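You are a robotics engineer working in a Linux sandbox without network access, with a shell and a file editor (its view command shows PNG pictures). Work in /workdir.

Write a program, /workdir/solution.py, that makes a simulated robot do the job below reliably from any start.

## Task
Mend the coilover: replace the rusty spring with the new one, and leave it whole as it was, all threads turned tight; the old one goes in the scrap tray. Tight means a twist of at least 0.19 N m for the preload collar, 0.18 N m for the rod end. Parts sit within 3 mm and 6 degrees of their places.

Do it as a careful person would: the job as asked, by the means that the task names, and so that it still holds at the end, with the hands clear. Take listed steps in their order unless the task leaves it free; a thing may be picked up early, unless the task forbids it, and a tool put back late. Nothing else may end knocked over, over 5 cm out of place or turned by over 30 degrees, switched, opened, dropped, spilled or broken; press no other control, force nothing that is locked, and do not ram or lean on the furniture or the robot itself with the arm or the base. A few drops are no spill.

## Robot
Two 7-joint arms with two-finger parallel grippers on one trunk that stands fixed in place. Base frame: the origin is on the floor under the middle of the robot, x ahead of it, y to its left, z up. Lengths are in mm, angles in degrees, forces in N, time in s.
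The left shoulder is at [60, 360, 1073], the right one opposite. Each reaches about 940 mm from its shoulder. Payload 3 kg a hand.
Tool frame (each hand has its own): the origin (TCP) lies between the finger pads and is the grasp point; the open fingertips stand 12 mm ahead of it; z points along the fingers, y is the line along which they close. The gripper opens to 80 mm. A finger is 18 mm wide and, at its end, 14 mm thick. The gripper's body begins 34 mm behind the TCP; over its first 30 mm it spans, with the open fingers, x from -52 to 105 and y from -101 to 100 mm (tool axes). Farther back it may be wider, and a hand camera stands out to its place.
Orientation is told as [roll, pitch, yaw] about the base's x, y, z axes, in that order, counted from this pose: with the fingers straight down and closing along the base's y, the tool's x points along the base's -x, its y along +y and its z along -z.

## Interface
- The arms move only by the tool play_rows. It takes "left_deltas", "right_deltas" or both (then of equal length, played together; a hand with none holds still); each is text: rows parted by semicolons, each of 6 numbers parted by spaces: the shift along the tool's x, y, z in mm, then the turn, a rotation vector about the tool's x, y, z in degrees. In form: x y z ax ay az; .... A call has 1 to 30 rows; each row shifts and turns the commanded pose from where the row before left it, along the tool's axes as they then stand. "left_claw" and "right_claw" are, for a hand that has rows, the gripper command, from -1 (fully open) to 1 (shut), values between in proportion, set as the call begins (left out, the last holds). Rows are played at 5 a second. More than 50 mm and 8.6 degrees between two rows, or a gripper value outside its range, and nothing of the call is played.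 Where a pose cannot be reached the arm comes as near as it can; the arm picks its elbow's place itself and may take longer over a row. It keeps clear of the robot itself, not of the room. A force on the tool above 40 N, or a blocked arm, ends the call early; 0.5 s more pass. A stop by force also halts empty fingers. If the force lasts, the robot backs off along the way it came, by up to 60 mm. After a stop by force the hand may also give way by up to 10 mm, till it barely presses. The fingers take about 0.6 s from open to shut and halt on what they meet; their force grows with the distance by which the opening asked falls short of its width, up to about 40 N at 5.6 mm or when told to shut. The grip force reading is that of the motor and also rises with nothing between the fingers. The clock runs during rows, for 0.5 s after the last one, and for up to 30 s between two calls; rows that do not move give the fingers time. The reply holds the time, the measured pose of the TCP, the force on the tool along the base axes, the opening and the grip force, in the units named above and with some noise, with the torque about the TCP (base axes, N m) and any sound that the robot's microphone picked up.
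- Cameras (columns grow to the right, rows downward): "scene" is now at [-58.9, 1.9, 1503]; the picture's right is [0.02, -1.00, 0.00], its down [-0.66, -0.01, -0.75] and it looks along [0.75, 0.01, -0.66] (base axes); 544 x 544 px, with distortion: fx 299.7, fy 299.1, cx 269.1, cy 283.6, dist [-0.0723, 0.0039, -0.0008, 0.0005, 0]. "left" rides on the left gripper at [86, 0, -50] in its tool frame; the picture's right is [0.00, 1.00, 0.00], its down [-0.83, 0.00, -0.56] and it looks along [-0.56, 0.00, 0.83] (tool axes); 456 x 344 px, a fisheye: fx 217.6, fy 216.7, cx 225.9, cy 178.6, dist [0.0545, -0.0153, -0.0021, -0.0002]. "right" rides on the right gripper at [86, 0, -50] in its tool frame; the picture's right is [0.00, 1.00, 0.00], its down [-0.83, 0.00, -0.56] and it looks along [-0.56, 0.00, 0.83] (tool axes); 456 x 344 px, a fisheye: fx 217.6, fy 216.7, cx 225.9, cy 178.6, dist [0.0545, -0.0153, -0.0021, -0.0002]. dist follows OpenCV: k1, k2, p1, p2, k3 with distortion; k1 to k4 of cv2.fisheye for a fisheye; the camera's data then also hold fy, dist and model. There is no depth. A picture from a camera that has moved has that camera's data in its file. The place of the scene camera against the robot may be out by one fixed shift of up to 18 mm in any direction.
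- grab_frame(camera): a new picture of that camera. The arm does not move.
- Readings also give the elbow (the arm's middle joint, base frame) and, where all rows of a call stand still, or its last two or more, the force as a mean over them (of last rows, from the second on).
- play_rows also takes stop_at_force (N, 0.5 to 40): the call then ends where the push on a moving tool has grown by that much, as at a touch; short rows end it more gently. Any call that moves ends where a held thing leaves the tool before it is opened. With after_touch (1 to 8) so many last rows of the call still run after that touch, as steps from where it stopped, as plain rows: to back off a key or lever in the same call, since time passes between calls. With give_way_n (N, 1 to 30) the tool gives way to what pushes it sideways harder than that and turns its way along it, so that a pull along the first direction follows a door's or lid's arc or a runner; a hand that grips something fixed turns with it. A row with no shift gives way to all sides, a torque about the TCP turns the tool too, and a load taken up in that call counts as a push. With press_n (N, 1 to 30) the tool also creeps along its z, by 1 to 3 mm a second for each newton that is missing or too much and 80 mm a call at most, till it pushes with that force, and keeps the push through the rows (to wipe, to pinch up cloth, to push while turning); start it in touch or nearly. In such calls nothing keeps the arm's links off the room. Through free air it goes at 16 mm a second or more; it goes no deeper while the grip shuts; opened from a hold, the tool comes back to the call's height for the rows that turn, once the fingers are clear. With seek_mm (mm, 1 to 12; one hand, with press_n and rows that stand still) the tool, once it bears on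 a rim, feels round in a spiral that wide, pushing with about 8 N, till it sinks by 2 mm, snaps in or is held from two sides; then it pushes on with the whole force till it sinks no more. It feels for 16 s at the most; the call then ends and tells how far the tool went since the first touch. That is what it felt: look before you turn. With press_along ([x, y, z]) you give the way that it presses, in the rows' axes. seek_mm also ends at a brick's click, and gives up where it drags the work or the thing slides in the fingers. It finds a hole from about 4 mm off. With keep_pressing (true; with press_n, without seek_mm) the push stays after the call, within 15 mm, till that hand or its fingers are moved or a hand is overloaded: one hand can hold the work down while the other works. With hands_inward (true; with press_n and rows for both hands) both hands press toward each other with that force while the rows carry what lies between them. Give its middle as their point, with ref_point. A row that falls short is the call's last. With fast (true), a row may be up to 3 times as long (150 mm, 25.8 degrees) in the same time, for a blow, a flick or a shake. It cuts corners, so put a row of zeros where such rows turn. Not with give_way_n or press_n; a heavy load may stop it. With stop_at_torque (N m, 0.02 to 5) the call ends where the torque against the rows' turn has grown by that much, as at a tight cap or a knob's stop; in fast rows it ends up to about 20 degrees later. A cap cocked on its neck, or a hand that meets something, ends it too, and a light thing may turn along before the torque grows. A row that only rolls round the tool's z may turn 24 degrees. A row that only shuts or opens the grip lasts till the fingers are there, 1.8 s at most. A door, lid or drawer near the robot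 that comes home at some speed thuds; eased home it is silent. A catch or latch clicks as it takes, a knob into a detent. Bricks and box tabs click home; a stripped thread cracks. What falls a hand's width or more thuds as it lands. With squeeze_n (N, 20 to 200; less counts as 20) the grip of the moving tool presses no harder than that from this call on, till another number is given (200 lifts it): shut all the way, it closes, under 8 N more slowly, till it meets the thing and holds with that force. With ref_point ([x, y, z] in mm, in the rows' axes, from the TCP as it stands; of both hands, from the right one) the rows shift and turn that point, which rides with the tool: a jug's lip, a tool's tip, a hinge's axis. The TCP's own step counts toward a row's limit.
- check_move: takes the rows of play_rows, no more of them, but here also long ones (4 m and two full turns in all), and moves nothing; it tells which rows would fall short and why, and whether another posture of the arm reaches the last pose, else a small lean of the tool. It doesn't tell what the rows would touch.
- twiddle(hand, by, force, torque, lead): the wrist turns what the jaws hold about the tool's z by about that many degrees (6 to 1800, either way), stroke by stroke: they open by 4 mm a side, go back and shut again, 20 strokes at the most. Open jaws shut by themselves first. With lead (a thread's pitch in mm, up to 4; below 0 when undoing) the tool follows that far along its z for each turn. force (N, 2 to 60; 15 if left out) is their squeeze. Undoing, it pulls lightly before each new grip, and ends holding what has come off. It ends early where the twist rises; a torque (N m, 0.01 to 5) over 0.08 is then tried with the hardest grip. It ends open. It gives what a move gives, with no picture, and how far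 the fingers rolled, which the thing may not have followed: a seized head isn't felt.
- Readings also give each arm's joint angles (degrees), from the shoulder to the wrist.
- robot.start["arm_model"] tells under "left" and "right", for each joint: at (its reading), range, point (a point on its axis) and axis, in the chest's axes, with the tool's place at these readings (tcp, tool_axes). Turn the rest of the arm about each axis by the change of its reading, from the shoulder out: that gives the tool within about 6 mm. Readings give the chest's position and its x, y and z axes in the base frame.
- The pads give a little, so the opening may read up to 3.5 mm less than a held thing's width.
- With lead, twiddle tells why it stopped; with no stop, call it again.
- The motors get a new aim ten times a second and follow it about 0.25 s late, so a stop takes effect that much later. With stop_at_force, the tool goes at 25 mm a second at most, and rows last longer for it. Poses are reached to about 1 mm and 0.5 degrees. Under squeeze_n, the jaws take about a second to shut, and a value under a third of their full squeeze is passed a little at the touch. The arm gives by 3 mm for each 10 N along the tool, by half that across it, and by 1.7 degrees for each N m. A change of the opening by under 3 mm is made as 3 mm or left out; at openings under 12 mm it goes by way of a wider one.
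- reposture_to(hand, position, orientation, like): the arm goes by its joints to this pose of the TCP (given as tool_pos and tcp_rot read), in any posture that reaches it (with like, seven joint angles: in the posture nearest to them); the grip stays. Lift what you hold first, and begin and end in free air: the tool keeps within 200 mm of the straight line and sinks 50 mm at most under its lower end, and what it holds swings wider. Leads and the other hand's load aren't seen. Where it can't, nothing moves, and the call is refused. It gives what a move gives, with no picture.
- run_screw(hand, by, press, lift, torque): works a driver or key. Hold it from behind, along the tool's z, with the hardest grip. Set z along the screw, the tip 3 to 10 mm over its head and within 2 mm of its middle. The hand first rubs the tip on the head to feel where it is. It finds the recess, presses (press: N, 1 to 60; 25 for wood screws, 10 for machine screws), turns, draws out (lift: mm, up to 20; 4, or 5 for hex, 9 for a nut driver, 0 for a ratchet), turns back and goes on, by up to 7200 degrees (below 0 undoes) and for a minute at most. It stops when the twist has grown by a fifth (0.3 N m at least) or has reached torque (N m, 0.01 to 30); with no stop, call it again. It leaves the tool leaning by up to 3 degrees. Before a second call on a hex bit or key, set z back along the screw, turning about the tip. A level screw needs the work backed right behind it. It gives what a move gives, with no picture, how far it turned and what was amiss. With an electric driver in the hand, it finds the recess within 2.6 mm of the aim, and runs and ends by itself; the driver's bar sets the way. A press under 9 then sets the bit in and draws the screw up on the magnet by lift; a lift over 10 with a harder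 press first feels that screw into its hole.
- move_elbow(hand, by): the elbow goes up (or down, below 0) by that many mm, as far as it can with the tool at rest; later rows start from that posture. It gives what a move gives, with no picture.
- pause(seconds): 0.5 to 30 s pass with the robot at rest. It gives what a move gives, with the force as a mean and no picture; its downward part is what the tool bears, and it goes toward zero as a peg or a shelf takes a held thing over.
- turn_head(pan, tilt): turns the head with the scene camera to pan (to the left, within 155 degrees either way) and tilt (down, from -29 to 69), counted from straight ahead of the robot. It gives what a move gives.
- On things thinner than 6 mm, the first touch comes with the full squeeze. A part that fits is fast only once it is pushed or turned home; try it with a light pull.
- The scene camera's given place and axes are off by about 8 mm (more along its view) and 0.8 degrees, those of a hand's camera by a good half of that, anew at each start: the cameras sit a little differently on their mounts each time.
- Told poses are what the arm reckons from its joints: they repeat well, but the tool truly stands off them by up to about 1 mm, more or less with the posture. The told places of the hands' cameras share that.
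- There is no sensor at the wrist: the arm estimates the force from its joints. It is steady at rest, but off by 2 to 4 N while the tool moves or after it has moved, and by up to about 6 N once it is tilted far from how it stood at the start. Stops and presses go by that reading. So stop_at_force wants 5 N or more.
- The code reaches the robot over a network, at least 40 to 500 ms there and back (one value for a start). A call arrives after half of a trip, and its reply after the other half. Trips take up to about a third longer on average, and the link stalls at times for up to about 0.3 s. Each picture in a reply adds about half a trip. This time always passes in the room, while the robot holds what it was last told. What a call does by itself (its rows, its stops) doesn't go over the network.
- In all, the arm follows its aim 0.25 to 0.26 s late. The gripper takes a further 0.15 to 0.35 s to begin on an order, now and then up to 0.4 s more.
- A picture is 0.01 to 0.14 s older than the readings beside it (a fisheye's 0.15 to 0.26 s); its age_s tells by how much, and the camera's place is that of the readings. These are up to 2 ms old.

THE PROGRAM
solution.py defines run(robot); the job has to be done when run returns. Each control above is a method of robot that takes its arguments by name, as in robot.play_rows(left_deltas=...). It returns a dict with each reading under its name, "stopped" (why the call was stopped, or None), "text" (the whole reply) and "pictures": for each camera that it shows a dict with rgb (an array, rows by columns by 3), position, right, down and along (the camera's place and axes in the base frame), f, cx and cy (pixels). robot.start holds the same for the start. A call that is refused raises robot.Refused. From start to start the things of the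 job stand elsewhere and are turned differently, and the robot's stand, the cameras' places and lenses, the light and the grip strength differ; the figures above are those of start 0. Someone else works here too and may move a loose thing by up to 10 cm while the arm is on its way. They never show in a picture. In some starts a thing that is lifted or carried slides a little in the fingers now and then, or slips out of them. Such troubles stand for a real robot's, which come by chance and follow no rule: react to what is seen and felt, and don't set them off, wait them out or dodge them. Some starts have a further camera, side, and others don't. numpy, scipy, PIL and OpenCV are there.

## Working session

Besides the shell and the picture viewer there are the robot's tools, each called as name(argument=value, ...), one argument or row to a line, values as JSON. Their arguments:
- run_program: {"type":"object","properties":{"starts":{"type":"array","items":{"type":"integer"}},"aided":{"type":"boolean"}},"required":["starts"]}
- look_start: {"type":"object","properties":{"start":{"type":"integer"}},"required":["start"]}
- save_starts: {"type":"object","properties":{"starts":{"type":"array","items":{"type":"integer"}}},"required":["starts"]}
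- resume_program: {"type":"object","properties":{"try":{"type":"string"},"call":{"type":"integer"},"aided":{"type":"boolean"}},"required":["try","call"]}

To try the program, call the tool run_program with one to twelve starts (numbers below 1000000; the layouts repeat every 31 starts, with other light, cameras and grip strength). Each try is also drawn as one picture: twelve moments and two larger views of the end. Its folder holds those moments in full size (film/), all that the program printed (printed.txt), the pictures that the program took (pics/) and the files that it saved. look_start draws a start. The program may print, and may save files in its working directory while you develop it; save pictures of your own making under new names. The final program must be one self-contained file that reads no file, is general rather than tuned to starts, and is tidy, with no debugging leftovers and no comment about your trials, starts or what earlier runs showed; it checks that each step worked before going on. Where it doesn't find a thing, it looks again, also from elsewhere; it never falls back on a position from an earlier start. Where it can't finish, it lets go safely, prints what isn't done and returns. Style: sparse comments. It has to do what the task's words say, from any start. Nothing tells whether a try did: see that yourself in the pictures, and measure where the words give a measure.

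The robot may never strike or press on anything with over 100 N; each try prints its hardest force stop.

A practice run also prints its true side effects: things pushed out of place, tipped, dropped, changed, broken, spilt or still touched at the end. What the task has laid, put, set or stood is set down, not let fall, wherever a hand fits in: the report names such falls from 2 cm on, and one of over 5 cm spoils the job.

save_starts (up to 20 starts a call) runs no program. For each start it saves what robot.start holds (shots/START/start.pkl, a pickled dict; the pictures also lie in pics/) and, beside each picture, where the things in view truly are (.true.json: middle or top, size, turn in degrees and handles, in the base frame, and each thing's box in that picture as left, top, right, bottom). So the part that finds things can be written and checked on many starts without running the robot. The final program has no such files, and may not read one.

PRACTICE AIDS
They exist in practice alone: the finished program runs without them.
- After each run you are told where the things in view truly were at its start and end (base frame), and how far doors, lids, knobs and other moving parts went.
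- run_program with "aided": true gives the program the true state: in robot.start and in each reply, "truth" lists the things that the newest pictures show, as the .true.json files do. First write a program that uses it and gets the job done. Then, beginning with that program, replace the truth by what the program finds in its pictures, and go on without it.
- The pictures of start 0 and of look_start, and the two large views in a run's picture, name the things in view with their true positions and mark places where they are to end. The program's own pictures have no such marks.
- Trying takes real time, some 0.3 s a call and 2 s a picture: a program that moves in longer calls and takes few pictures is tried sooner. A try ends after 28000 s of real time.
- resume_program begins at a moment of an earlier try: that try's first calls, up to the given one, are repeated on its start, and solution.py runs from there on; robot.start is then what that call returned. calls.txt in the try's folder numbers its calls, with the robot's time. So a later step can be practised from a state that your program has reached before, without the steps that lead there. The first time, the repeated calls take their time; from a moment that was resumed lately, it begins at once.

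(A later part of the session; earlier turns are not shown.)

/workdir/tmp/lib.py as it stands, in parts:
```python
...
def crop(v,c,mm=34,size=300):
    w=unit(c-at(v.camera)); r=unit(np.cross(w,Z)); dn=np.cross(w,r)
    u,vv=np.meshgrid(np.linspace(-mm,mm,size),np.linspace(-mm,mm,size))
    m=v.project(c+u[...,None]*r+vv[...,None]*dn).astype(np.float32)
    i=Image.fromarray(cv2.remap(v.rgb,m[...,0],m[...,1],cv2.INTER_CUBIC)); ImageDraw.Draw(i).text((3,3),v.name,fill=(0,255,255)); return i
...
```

run_program(
  starts=[200004,200012,200013,200014,200015,200016,200017,200018,200019,200020,200021],
)

```text
start 200004: the program ran to its end; ended at 530 s after 299 calls; force stops 0; side effects: none; picture: runs/070_start200004/film.png
truly, at the start (base frame, mm): damper middle [808.0, -130.0, 850.0], turned -90.0 degrees; spring guide middle [808.0, -130.0, 822.0], turned -89.0 degrees; bump stop middle [808.0, -130.0, 893.0], turned -90.0 degrees; spring middle [641.0, -310.0, 793.0], turned -86.0 degrees; top spring seat middle [808.0, -130.0, 929.0], turned -90.0 degrees; preload collar middle [808.0, -130.0, 810.0], turned -90.0 degrees; rod end middle [808.0, -130.0, 960.0], turned -90.0 degrees; rusty spring middle [808.0, -130.0, 872.0], turned -90.0 degrees; scrap top [822.0, 85.0, 744.0], turned -90.0 degrees
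truly, at the end (base frame, mm): damper middle [808.0, -131.0, 850.0], turned -93.0 degrees; spring guide middle [808.0, -130.0, 822.0], turned -93.0 degrees; bump stop middle [808.0, -131.0, 894.0], turned -91.0 degrees; spring middle [808.0, -130.0, 872.0], turned -80.0 degrees; top spring seat middle [808.0, -130.0, 929.0], turned -103.0 degrees; preload collar middle [808.0, -131.0, 810.0], turned -93.0 degrees; rod end middle [808.0, -131.0, 960.0], turned -92.0 degrees; rusty spring middle [812.0, 64.0, 797.0], turned -77.0 degrees; scrap top [822.0, 85.0, 744.0], turned -90.0 degrees
The coilover is mended.

start 200012: the program ran to its end; ended at 613 s after 318 calls; force stops 0; side effects: none; picture: runs/070_start200012/film.png
truly, at the start (base frame, mm): damper middle [808.0, -130.0, 850.0], turned -90.0 degrees; spring guide middle [808.0, -130.0, 822.0], turned -89.0 degrees; bump stop middle [808.0, -130.0, 893.0], turned -90.0 degrees; spring middle [689.0, -189.0, 793.0], turned 127.0 degrees; top spring seat middle [808.0, -130.0, 929.0], turned -90.0 degrees; preload collar middle [808.0, -130.0, 810.0], turned -90.0 degrees; rod end middle [808.0, -130.0, 960.0], turned -90.0 degrees; rusty spring middle [808.0, -130.0, 872.0], turned -90.0 degrees; scrap top [822.0, 85.0, 744.0], turned -90.0 degrees
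truly, at the end (base frame, mm): damper middle [808.0, -130.0, 850.0], turned -93.0 degrees; spring guide middle [808.0, -131.0, 822.0], turned -94.0 degrees; bump stop middle [808.0, -130.0, 894.0], turned -91.0 degrees; spring middle [807.0, -130.0, 872.0], turned 122.0 degrees; top spring seat middle [808.0, -131.0, 929.0], turned -73.0 degrees; preload collar middle [808.0, -130.0, 810.0], turned -93.0 degrees; rod end middle [808.0, -130.0, 960.0], turned -91.0 degrees; rusty spring middle [813.0, 65.0, 797.0], turned -79.0 degrees; scrap top [822.0, 85.0, 744.0], turned -90.0 degrees
Held up: the new spring has moved.
The coilover is mended.

start 200013: the program ran to its end; ended at 541 s after 306 calls; force stops 0; side effects: none; picture: runs/070_start200013/film.png
truly, at the start (base frame, mm): damper middle [808.0, -130.0, 850.0], turned -90.0 degrees; spring guide middle [808.0, -130.0, 822.0], turned -89.0 degrees; bump stop middle [808.0, -130.0, 893.0], turned -90.0 degrees; spring middle [676.0, -203.0, 793.0], turned -172.0 degrees; top spring seat middle [808.0, -130.0, 929.0], turned -90.0 degrees; preload collar middle [808.0, -130.0, 810.0], turned -90.0 degrees; rod end middle [808.0, -130.0, 960.0], turned -90.0 degrees; rusty spring middle [808.0, -130.0, 872.0], turned -90.0 degrees; scrap top [822.0, 85.0, 744.0], turned -90.0 degrees; scrap tray middle [822.0, 85.0, 760.0], turned -90.0 degrees
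truly, at the end (base frame, mm): damper middle [808.0, -130.0, 850.0], turned -93.0 degrees; spring guide middle [808.0, -130.0, 822.0], turned -92.0 degrees; bump stop middle [808.0, -130.0, 894.0], turned -90.0 degrees; spring middle [808.0, -130.0, 872.0], turned 171.0 degrees; top spring seat middle [808.0, -130.0, 929.0], turned -108.0 degrees; preload collar middle [808.0, -130.0, 810.0], turned -93.0 degrees; rod end middle [808.0, -130.0, 960.0], turned -92.0 degrees; rusty spring middle [813.0, 64.0, 797.0], turned -81.0 degrees; scrap top [822.0, 85.0, 744.0], turned -90.0 degrees
The coilover is mended.

start 200014: the program ran to its end; ended at 568 s after 313 calls; force stops 0; side effects: none; picture: runs/070_start200014/film.png
truly, at the start (base frame, mm): damper middle [808.0, -130.0, 850.0], turned -90.0 degrees; bump stop middle [808.0, -130.0, 893.0], turned -90.0 degrees; spring middle [652.0, -166.0, 793.0], turned -59.0 degrees; top spring seat middle [808.0, -130.0, 929.0], turned -90.0 degrees; preload collar middle [808.0, -130.0, 810.0], turned -90.0 degrees; rod end middle [808.0, -130.0, 960.0], turned -90.0 degrees; rusty spring middle [808.0, -130.0, 872.0], turned -90.0 degrees; scrap top [822.0, 85.0, 744.0], turned -90.0 degrees
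truly, at the end (base frame, mm): damper middle [808.0, -130.0, 850.0], turned -93.0 degrees; spring guide middle [807.0, -130.0, 822.0], turned -91.0 degrees; bump stop middle [808.0, -130.0, 894.0], turned -96.0 degrees; spring middle [808.0, -130.0, 872.0], turned -50.0 degrees; top spring seat middle [808.0, -129.0, 929.0], turned -67.0 degrees; preload collar middle [808.0, -130.0, 810.0], turned -93.0 degrees; rod end middle [808.0, -130.0, 960.0], turned -91.0 degrees; rusty spring middle [811.0, 64.0, 797.0], turned -80.0 degrees; scrap top [822.0, 85.0, 744.0], turned -90.0 degrees
The coilover is mended.

start 200015: the program ran to its end; ended at 490 s after 317 calls; force stops 0; side effects: none; picture: runs/070_start200015/film.png
truly, at the start (base frame, mm): damper middle [808.0, -130.0, 850.0], turned -90.0 degrees; spring guide middle [808.0, -130.0, 822.0], turned -89.0 degrees; bump stop middle [808.0, -130.0, 893.0], turned -90.0 degrees; spring middle [680.0, -213.0, 793.0], turned -76.0 degrees; top spring seat middle [808.0, -130.0, 929.0], turned -90.0 degrees; preload collar middle [808.0, -130.0, 810.0], turned -90.0 degrees; rod end middle [808.0, -130.0, 960.0], turned -90.0 degrees; rusty spring middle [808.0, -130.0, 872.0], turned -90.0 degrees; scrap top [822.0, 85.0, 744.0], turned -90.0 degrees
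truly, at the end (base frame, mm): damper middle [808.0, -130.0, 850.0], turned -93.0 degrees; spring guide middle [808.0, -130.0, 822.0], turned -93.0 degrees; bump stop middle [808.0, -130.0, 894.0], turned -93.0 degrees; spring middle [808.0, -130.0, 872.0], turned -79.0 degrees; top spring seat middle [808.0, -130.0, 929.0], turned -103.0 degrees; preload collar middle [808.0, -130.0, 810.0], turned -93.0 degrees; rod end middle [808.0, -130.0, 960.0], turned -92.0 degrees; rusty spring middle [811.0, 66.0, 797.0], turned -76.0 degrees; scrap top [822.0, 85.0, 744.0], turned -90.0 degrees
The coilover is mended.

start 200016: the program ran to its end; ended at 638 s after 345 calls; force stops 0; side effects: none; picture: runs/070_start200016/film.png
truly, at the start (base frame, mm): damper middle [808.0, -130.0, 850.0], turned -90.0 degrees; bump stop middle [808.0, -130.0, 893.0], turned -90.0 degrees; spring middle [703.0, -33.0, 793.0], turned -5.0 degrees; top spring seat middle [808.0, -130.0, 929.0], turned -90.0 degrees; preload collar middle [808.0, -130.0, 810.0], turned -90.0 degrees; rod end middle [808.0, -130.0, 960.0], turned -90.0 degrees; rusty spring middle [808.0, -130.0, 872.0], turned -90.0 degrees; scrap top [822.0, 85.0, 744.0], turned -90.0 degrees
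truly, at the end (base frame, mm): damper middle [808.0, -130.0, 850.0], turned -93.0 degrees; spring guide middle [808.0, -130.0, 822.0], turned -93.0 degrees; bump stop middle [808.0, -130.0, 894.0], turned -94.0 degrees; spring middle [808.0, -129.0, 872.0], turned -20.0 degrees; top spring seat middle [808.0, -129.0, 929.0], turned -100.0 degrees; preload collar middle [808.0, -130.0, 810.0], turned -93.0 degrees; rod end middle [808.0, -130.0, 960.0], turned -91.0 degrees; rusty spring middle [808.0, 69.0, 797.0], turned -76.0 degrees; scrap top [822.0, 85.0, 744.0], turned -90.0 degrees
Held up: the spring seat slipped out of the fingers.
The coilover is mended.

start 200017: the program ran to its end; ended at 579 s after 322 calls; force stops 0; side effects: none; picture: runs/070_start200017/film.png
truly, at the start (base frame, mm): damper middle [808.0, -130.0, 850.0], turned -90.0 degrees; spring guide middle [808.0, -130.0, 822.0], turned -89.0 degrees; bump stop middle [808.0, -130.0, 893.0], turned -90.0 degrees; spring middle [688.0, -59.0, 793.0], turned -58.0 degrees; top spring seat middle [808.0, -130.0, 929.0], turned -90.0 degrees; preload collar middle [808.0, -130.0, 810.0], turned -90.0 degrees; rod end middle [808.0, -130.0, 960.0], turned -90.0 degrees; rusty spring middle [808.0, -130.0, 872.0], turned -90.0 degrees; scrap top [822.0, 85.0, 744.0], turned -90.0 degrees
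truly, at the end (base frame, mm): damper middle [808.0, -130.0, 850.0], turned -93.0 degrees; spring guide middle [808.0, -130.0, 822.0], turned -88.0 degrees; bump stop middle [808.0, -130.0, 894.0], turned -87.0 degrees; spring middle [808.0, -130.0, 872.0], turned -70.0 degrees; top spring seat middle [808.0, -130.0, 929.0], turned -71.0 degrees; preload collar middle [808.0, -130.0, 810.0], turned -93.0 degrees; rod end middle [808.0, -130.0, 960.0], turned -92.0 degrees; rusty spring middle [811.0, 70.0, 797.0], turned -169.0 degrees; scrap top [822.0, 85.0, 744.0], turned -90.0 degrees
Held up: the spring seat has moved.
The coilover is mended.

start 200018: the program ran to its end; ended at 640 s after 388 calls; force stops 2, the hardest at 40 N; side effects: none; picture: runs/070_start200018/film.png
truly, at the start (base frame, mm): damper middle [808.0, -180.0, 850.0], turned -90.0 degrees; spring guide middle [808.0, -180.0, 822.0], turned -89.0 degrees; bump stop middle [808.0, -180.0, 893.0], turned -90.0 degrees; spring middle [922.0, -318.0, 793.0], turned 36.0 degrees; top spring seat middle [808.0, -180.0, 929.0], turned -90.0 degrees; preload collar middle [808.0, -180.0, 810.0], turned -90.0 degrees; rod end middle [808.0, -180.0, 960.0], turned -90.0 degrees; rusty spring middle [808.0, -180.0, 872.0], turned -90.0 degrees; scrap top [822.0, 35.0, 744.0], turned -90.0 degrees
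truly, at the end (base frame, mm): damper middle [808.0, -180.0, 850.0], turned -93.0 degrees; spring guide middle [808.0, -181.0, 822.0], turned -94.0 degrees; bump stop middle [808.0, -180.0, 894.0], turned -85.0 degrees; spring middle [808.0, -180.0, 872.0], turned 54.0 degrees; top spring seat middle [808.0, -180.0, 929.0], turned -84.0 degrees; preload collar middle [808.0, -180.0, 810.0], turned -93.0 degrees; rod end middle [808.0, -180.0, 960.0], turned -92.0 degrees; rusty spring middle [815.0, 17.0, 797.0], turned 180.0 degrees; scrap top [822.0, 35.0, 744.0], turned -90.0 degrees
Held up: the spring seat slipped out of the fingers.
Held up: the rod end slipped out of the fingers.
The coilover is mended.

start 200019: the program ran to its end; ended at 538 s after 320 calls; force stops 1, the hardest at 40 N; side effects: none; picture: runs/070_start200019/film.png
truly, at the start (base frame, mm): damper middle [808.0, -230.0, 850.0], turned -90.0 degrees; spring guide middle [808.0, -230.0, 822.0], turned -89.0 degrees; bump stop middle [808.0, -230.0, 893.0], turned -90.0 degrees; spring middle [916.0, -349.0, 793.0], turned 55.0 degrees; top spring seat middle [808.0, -230.0, 929.0], turned -90.0 degrees; preload collar middle [808.0, -230.0, 810.0], turned -90.0 degrees; rod end middle [808.0, -230.0, 960.0], turned -90.0 degrees; rusty spring middle [808.0, -230.0, 872.0], turned -90.0 degrees; scrap top [822.0, -15.0, 744.0], turned -90.0 degrees
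truly, at the end (base frame, mm): damper middle [808.0, -230.0, 850.0], turned -93.0 degrees; bump stop middle [808.0, -230.0, 894.0], turned -95.0 degrees; spring middle [808.0, -230.0, 872.0], turned 27.0 degrees; top spring seat middle [808.0, -230.0, 929.0], turned -55.0 degrees; preload collar middle [808.0, -230.0, 810.0], turned -93.0 degrees; rod end middle [808.0, -230.0, 960.0], turned -94.0 degrees; rusty spring middle [809.0, -31.0, 797.0], turned -85.0 degrees; scrap top [822.0, -15.0, 744.0], turned -90.0 degrees
Held up: the new spring is not where it was.
The coilover is mended.

start 200020: the program ran to its end; ended at 525 s after 321 calls; force stops 0; side effects: none; picture: runs/070_start200020/film.png
truly, at the start (base frame, mm): damper middle [808.0, -180.0, 850.0], turned -90.0 degrees; bump stop middle [808.0, -180.0, 893.0], turned -90.0 degrees; spring middle [766.0, -353.0, 793.0], turned -48.0 degrees; top spring seat middle [808.0, -180.0, 929.0], turned -90.0 degrees; preload collar middle [808.0, -180.0, 810.0], turned -90.0 degrees; rod end middle [808.0, -180.0, 960.0], turned -90.0 degrees; rusty spring middle [808.0, -180.0, 872.0], turned -90.0 degrees; scrap top [822.0, 35.0, 744.0], turned -90.0 degrees
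truly, at the end (base frame, mm): damper middle [808.0, -180.0, 850.0], turned -93.0 degrees; spring guide middle [808.0, -181.0, 822.0], turned -93.0 degrees; bump stop middle [808.0, -181.0, 894.0], turned -92.0 degrees; spring middle [809.0, -181.0, 872.0], turned -50.0 degrees; top spring seat middle [808.0, -180.0, 929.0], turned -95.0 degrees; preload collar middle [808.0, -180.0, 810.0], turned -93.0 degrees; rod end middle [808.0, -180.0, 960.0], turned -93.0 degrees; rusty spring middle [814.0, 14.0, 797.0], turned 180.0 degrees; scrap top [822.0, 35.0, 744.0], turned -90.0 degrees
Held up: the spring seat has moved.
The coilover is mended.

start 200021: the program ran to its end; ended at 580 s after 338 calls; force stops 0; side effects: none; picture: runs/070_start200021/film.png
truly, at the start (base frame, mm): damper middle [808.0, -130.0, 850.0], turned -90.0 degrees; spring guide middle [808.0, -130.0, 822.0], turned -89.0 degrees; bump stop middle [808.0, -130.0, 893.0], turned -90.0 degrees; spring middle [638.0, -201.0, 793.0], turned 82.0 degrees; top spring seat middle [808.0, -130.0, 929.0], turned -90.0 degrees; preload collar middle [808.0, -130.0, 810.0], turned -90.0 degrees; rod end middle [808.0, -130.0, 960.0], turned -90.0 degrees; rusty spring middle [808.0, -130.0, 872.0], turned -90.0 degrees; scrap top [822.0, 85.0, 744.0], turned -90.0 degrees
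truly, at the end (base frame, mm): damper middle [808.0, -130.0, 850.0], turned -93.0 degrees; spring guide middle [808.0, -129.0, 822.0], turned -94.0 degrees; bump stop middle [808.0, -129.0, 894.0], turned -92.0 degrees; spring middle [807.0, -129.0, 872.0], turned 70.0 degrees; top spring seat middle [808.0, -130.0, 929.0], turned -54.0 degrees; preload collar middle [808.0, -130.0, 810.0], turned -93.0 degrees; rod end middle [808.0, -130.0, 960.0], turned -93.0 degrees; rusty spring middle [812.0, 62.0, 797.0], turned -75.0 degrees; scrap top [822.0, 85.0, 744.0], turned -90.0 degrees
Held up: the spring seat slipped out of the fingers.
The coilover is mended.
```

```bash
cd /workdir && cmp solution.py runs/070_start200021/solution.py && python3 - <<'EOF'
import glob
from PIL import Image,ImageDraw
fs=sorted(glob.glob('runs/070_*/film.png'))
M=Image.new('RGB',(4*400,3*280))
for i,f in enumerate(fs):
    im=Image.open(f).crop((220,730,420,870)).resize((400,280),Image.LANCZOS); ImageDraw.Draw(im).text((3,3),f[14:20],fill='cyan'); M.paste(im,(400*(i%4),280*(i//4)))
M.save('tmp/ends_070.png')
EOF
grep -n "#" solution.py
```

```text
139:HOME = {NEW: 79, OLD: 79, SEAT: 180.3, END: 199.3}  # height of each part's foot over the bench
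141:CLAMPING = 92  # the turn from meeting the seat to being tight
142:TIGHT = 0.27  # N m; the 0.18 asked for, with a margin for the noise of the reading
421:# Balls (x, y, z, radius) around the hand and around one finger, in the tool's frame.
631:        if name in (SEAT, END):  # small parts show only from close by, and best where there was nothing before
889:            if name != END or arm.pose[2, 0] > -0.3:  # a level camera cannot tell how far off so small a part is
927:        if self.held == SEAT and self.width > 50:  # held by its rim, too little of it shows
931:        def evidence(sighting):  # a pose that the fingers mostly hide fits too easily
1267:            self.turn_eye(self.wind_up(1, 130))  # in one stroke, so that the grip never opens on a free part
1361:        if by_rim:  # the fingers would meet the spring
```

View /workdir/tmp/ends_070.png

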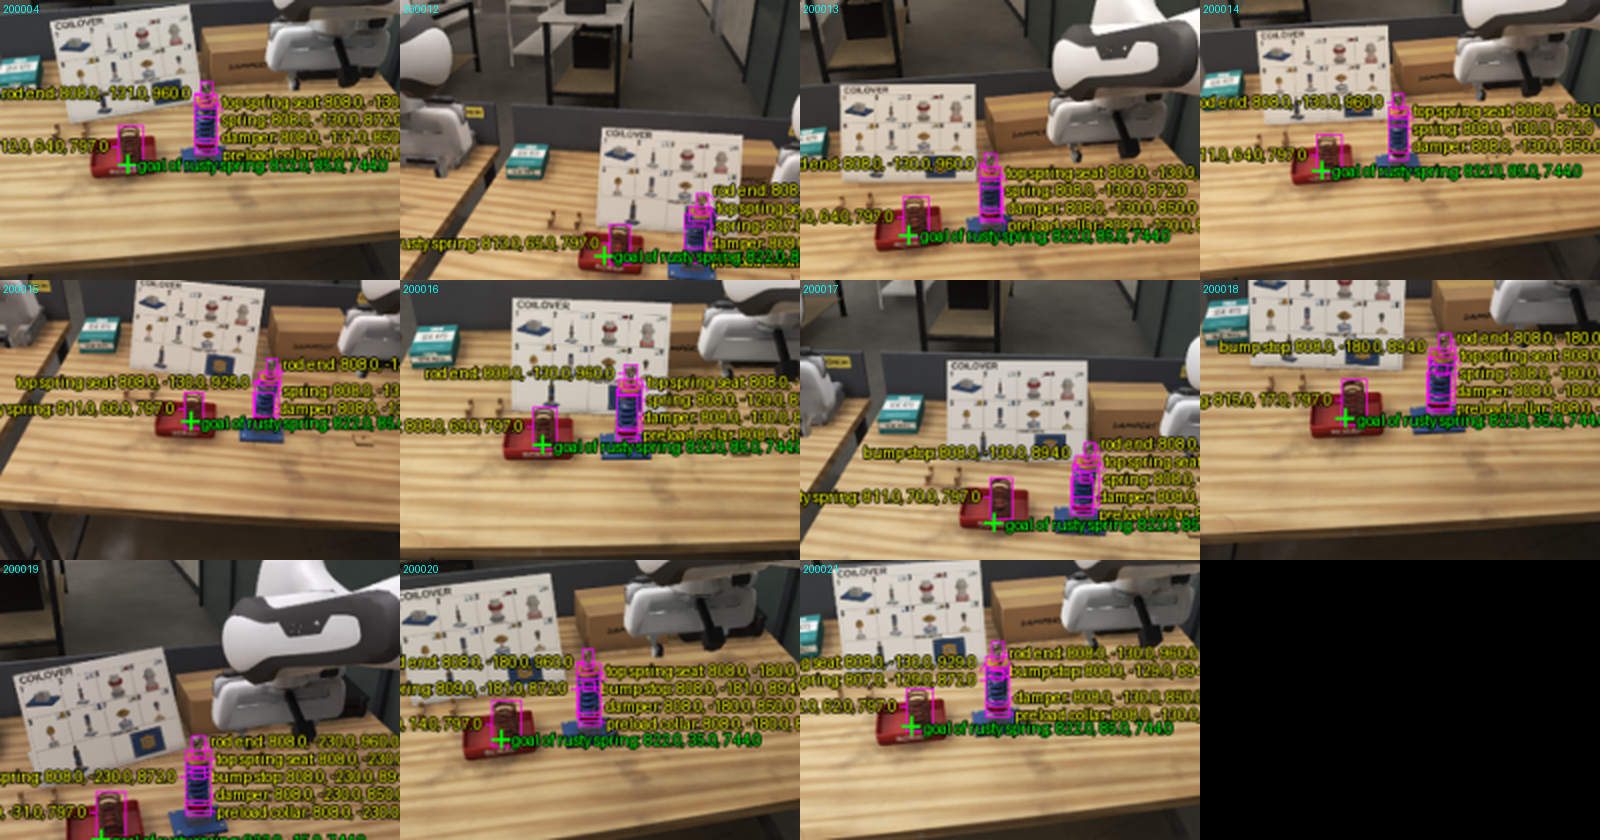

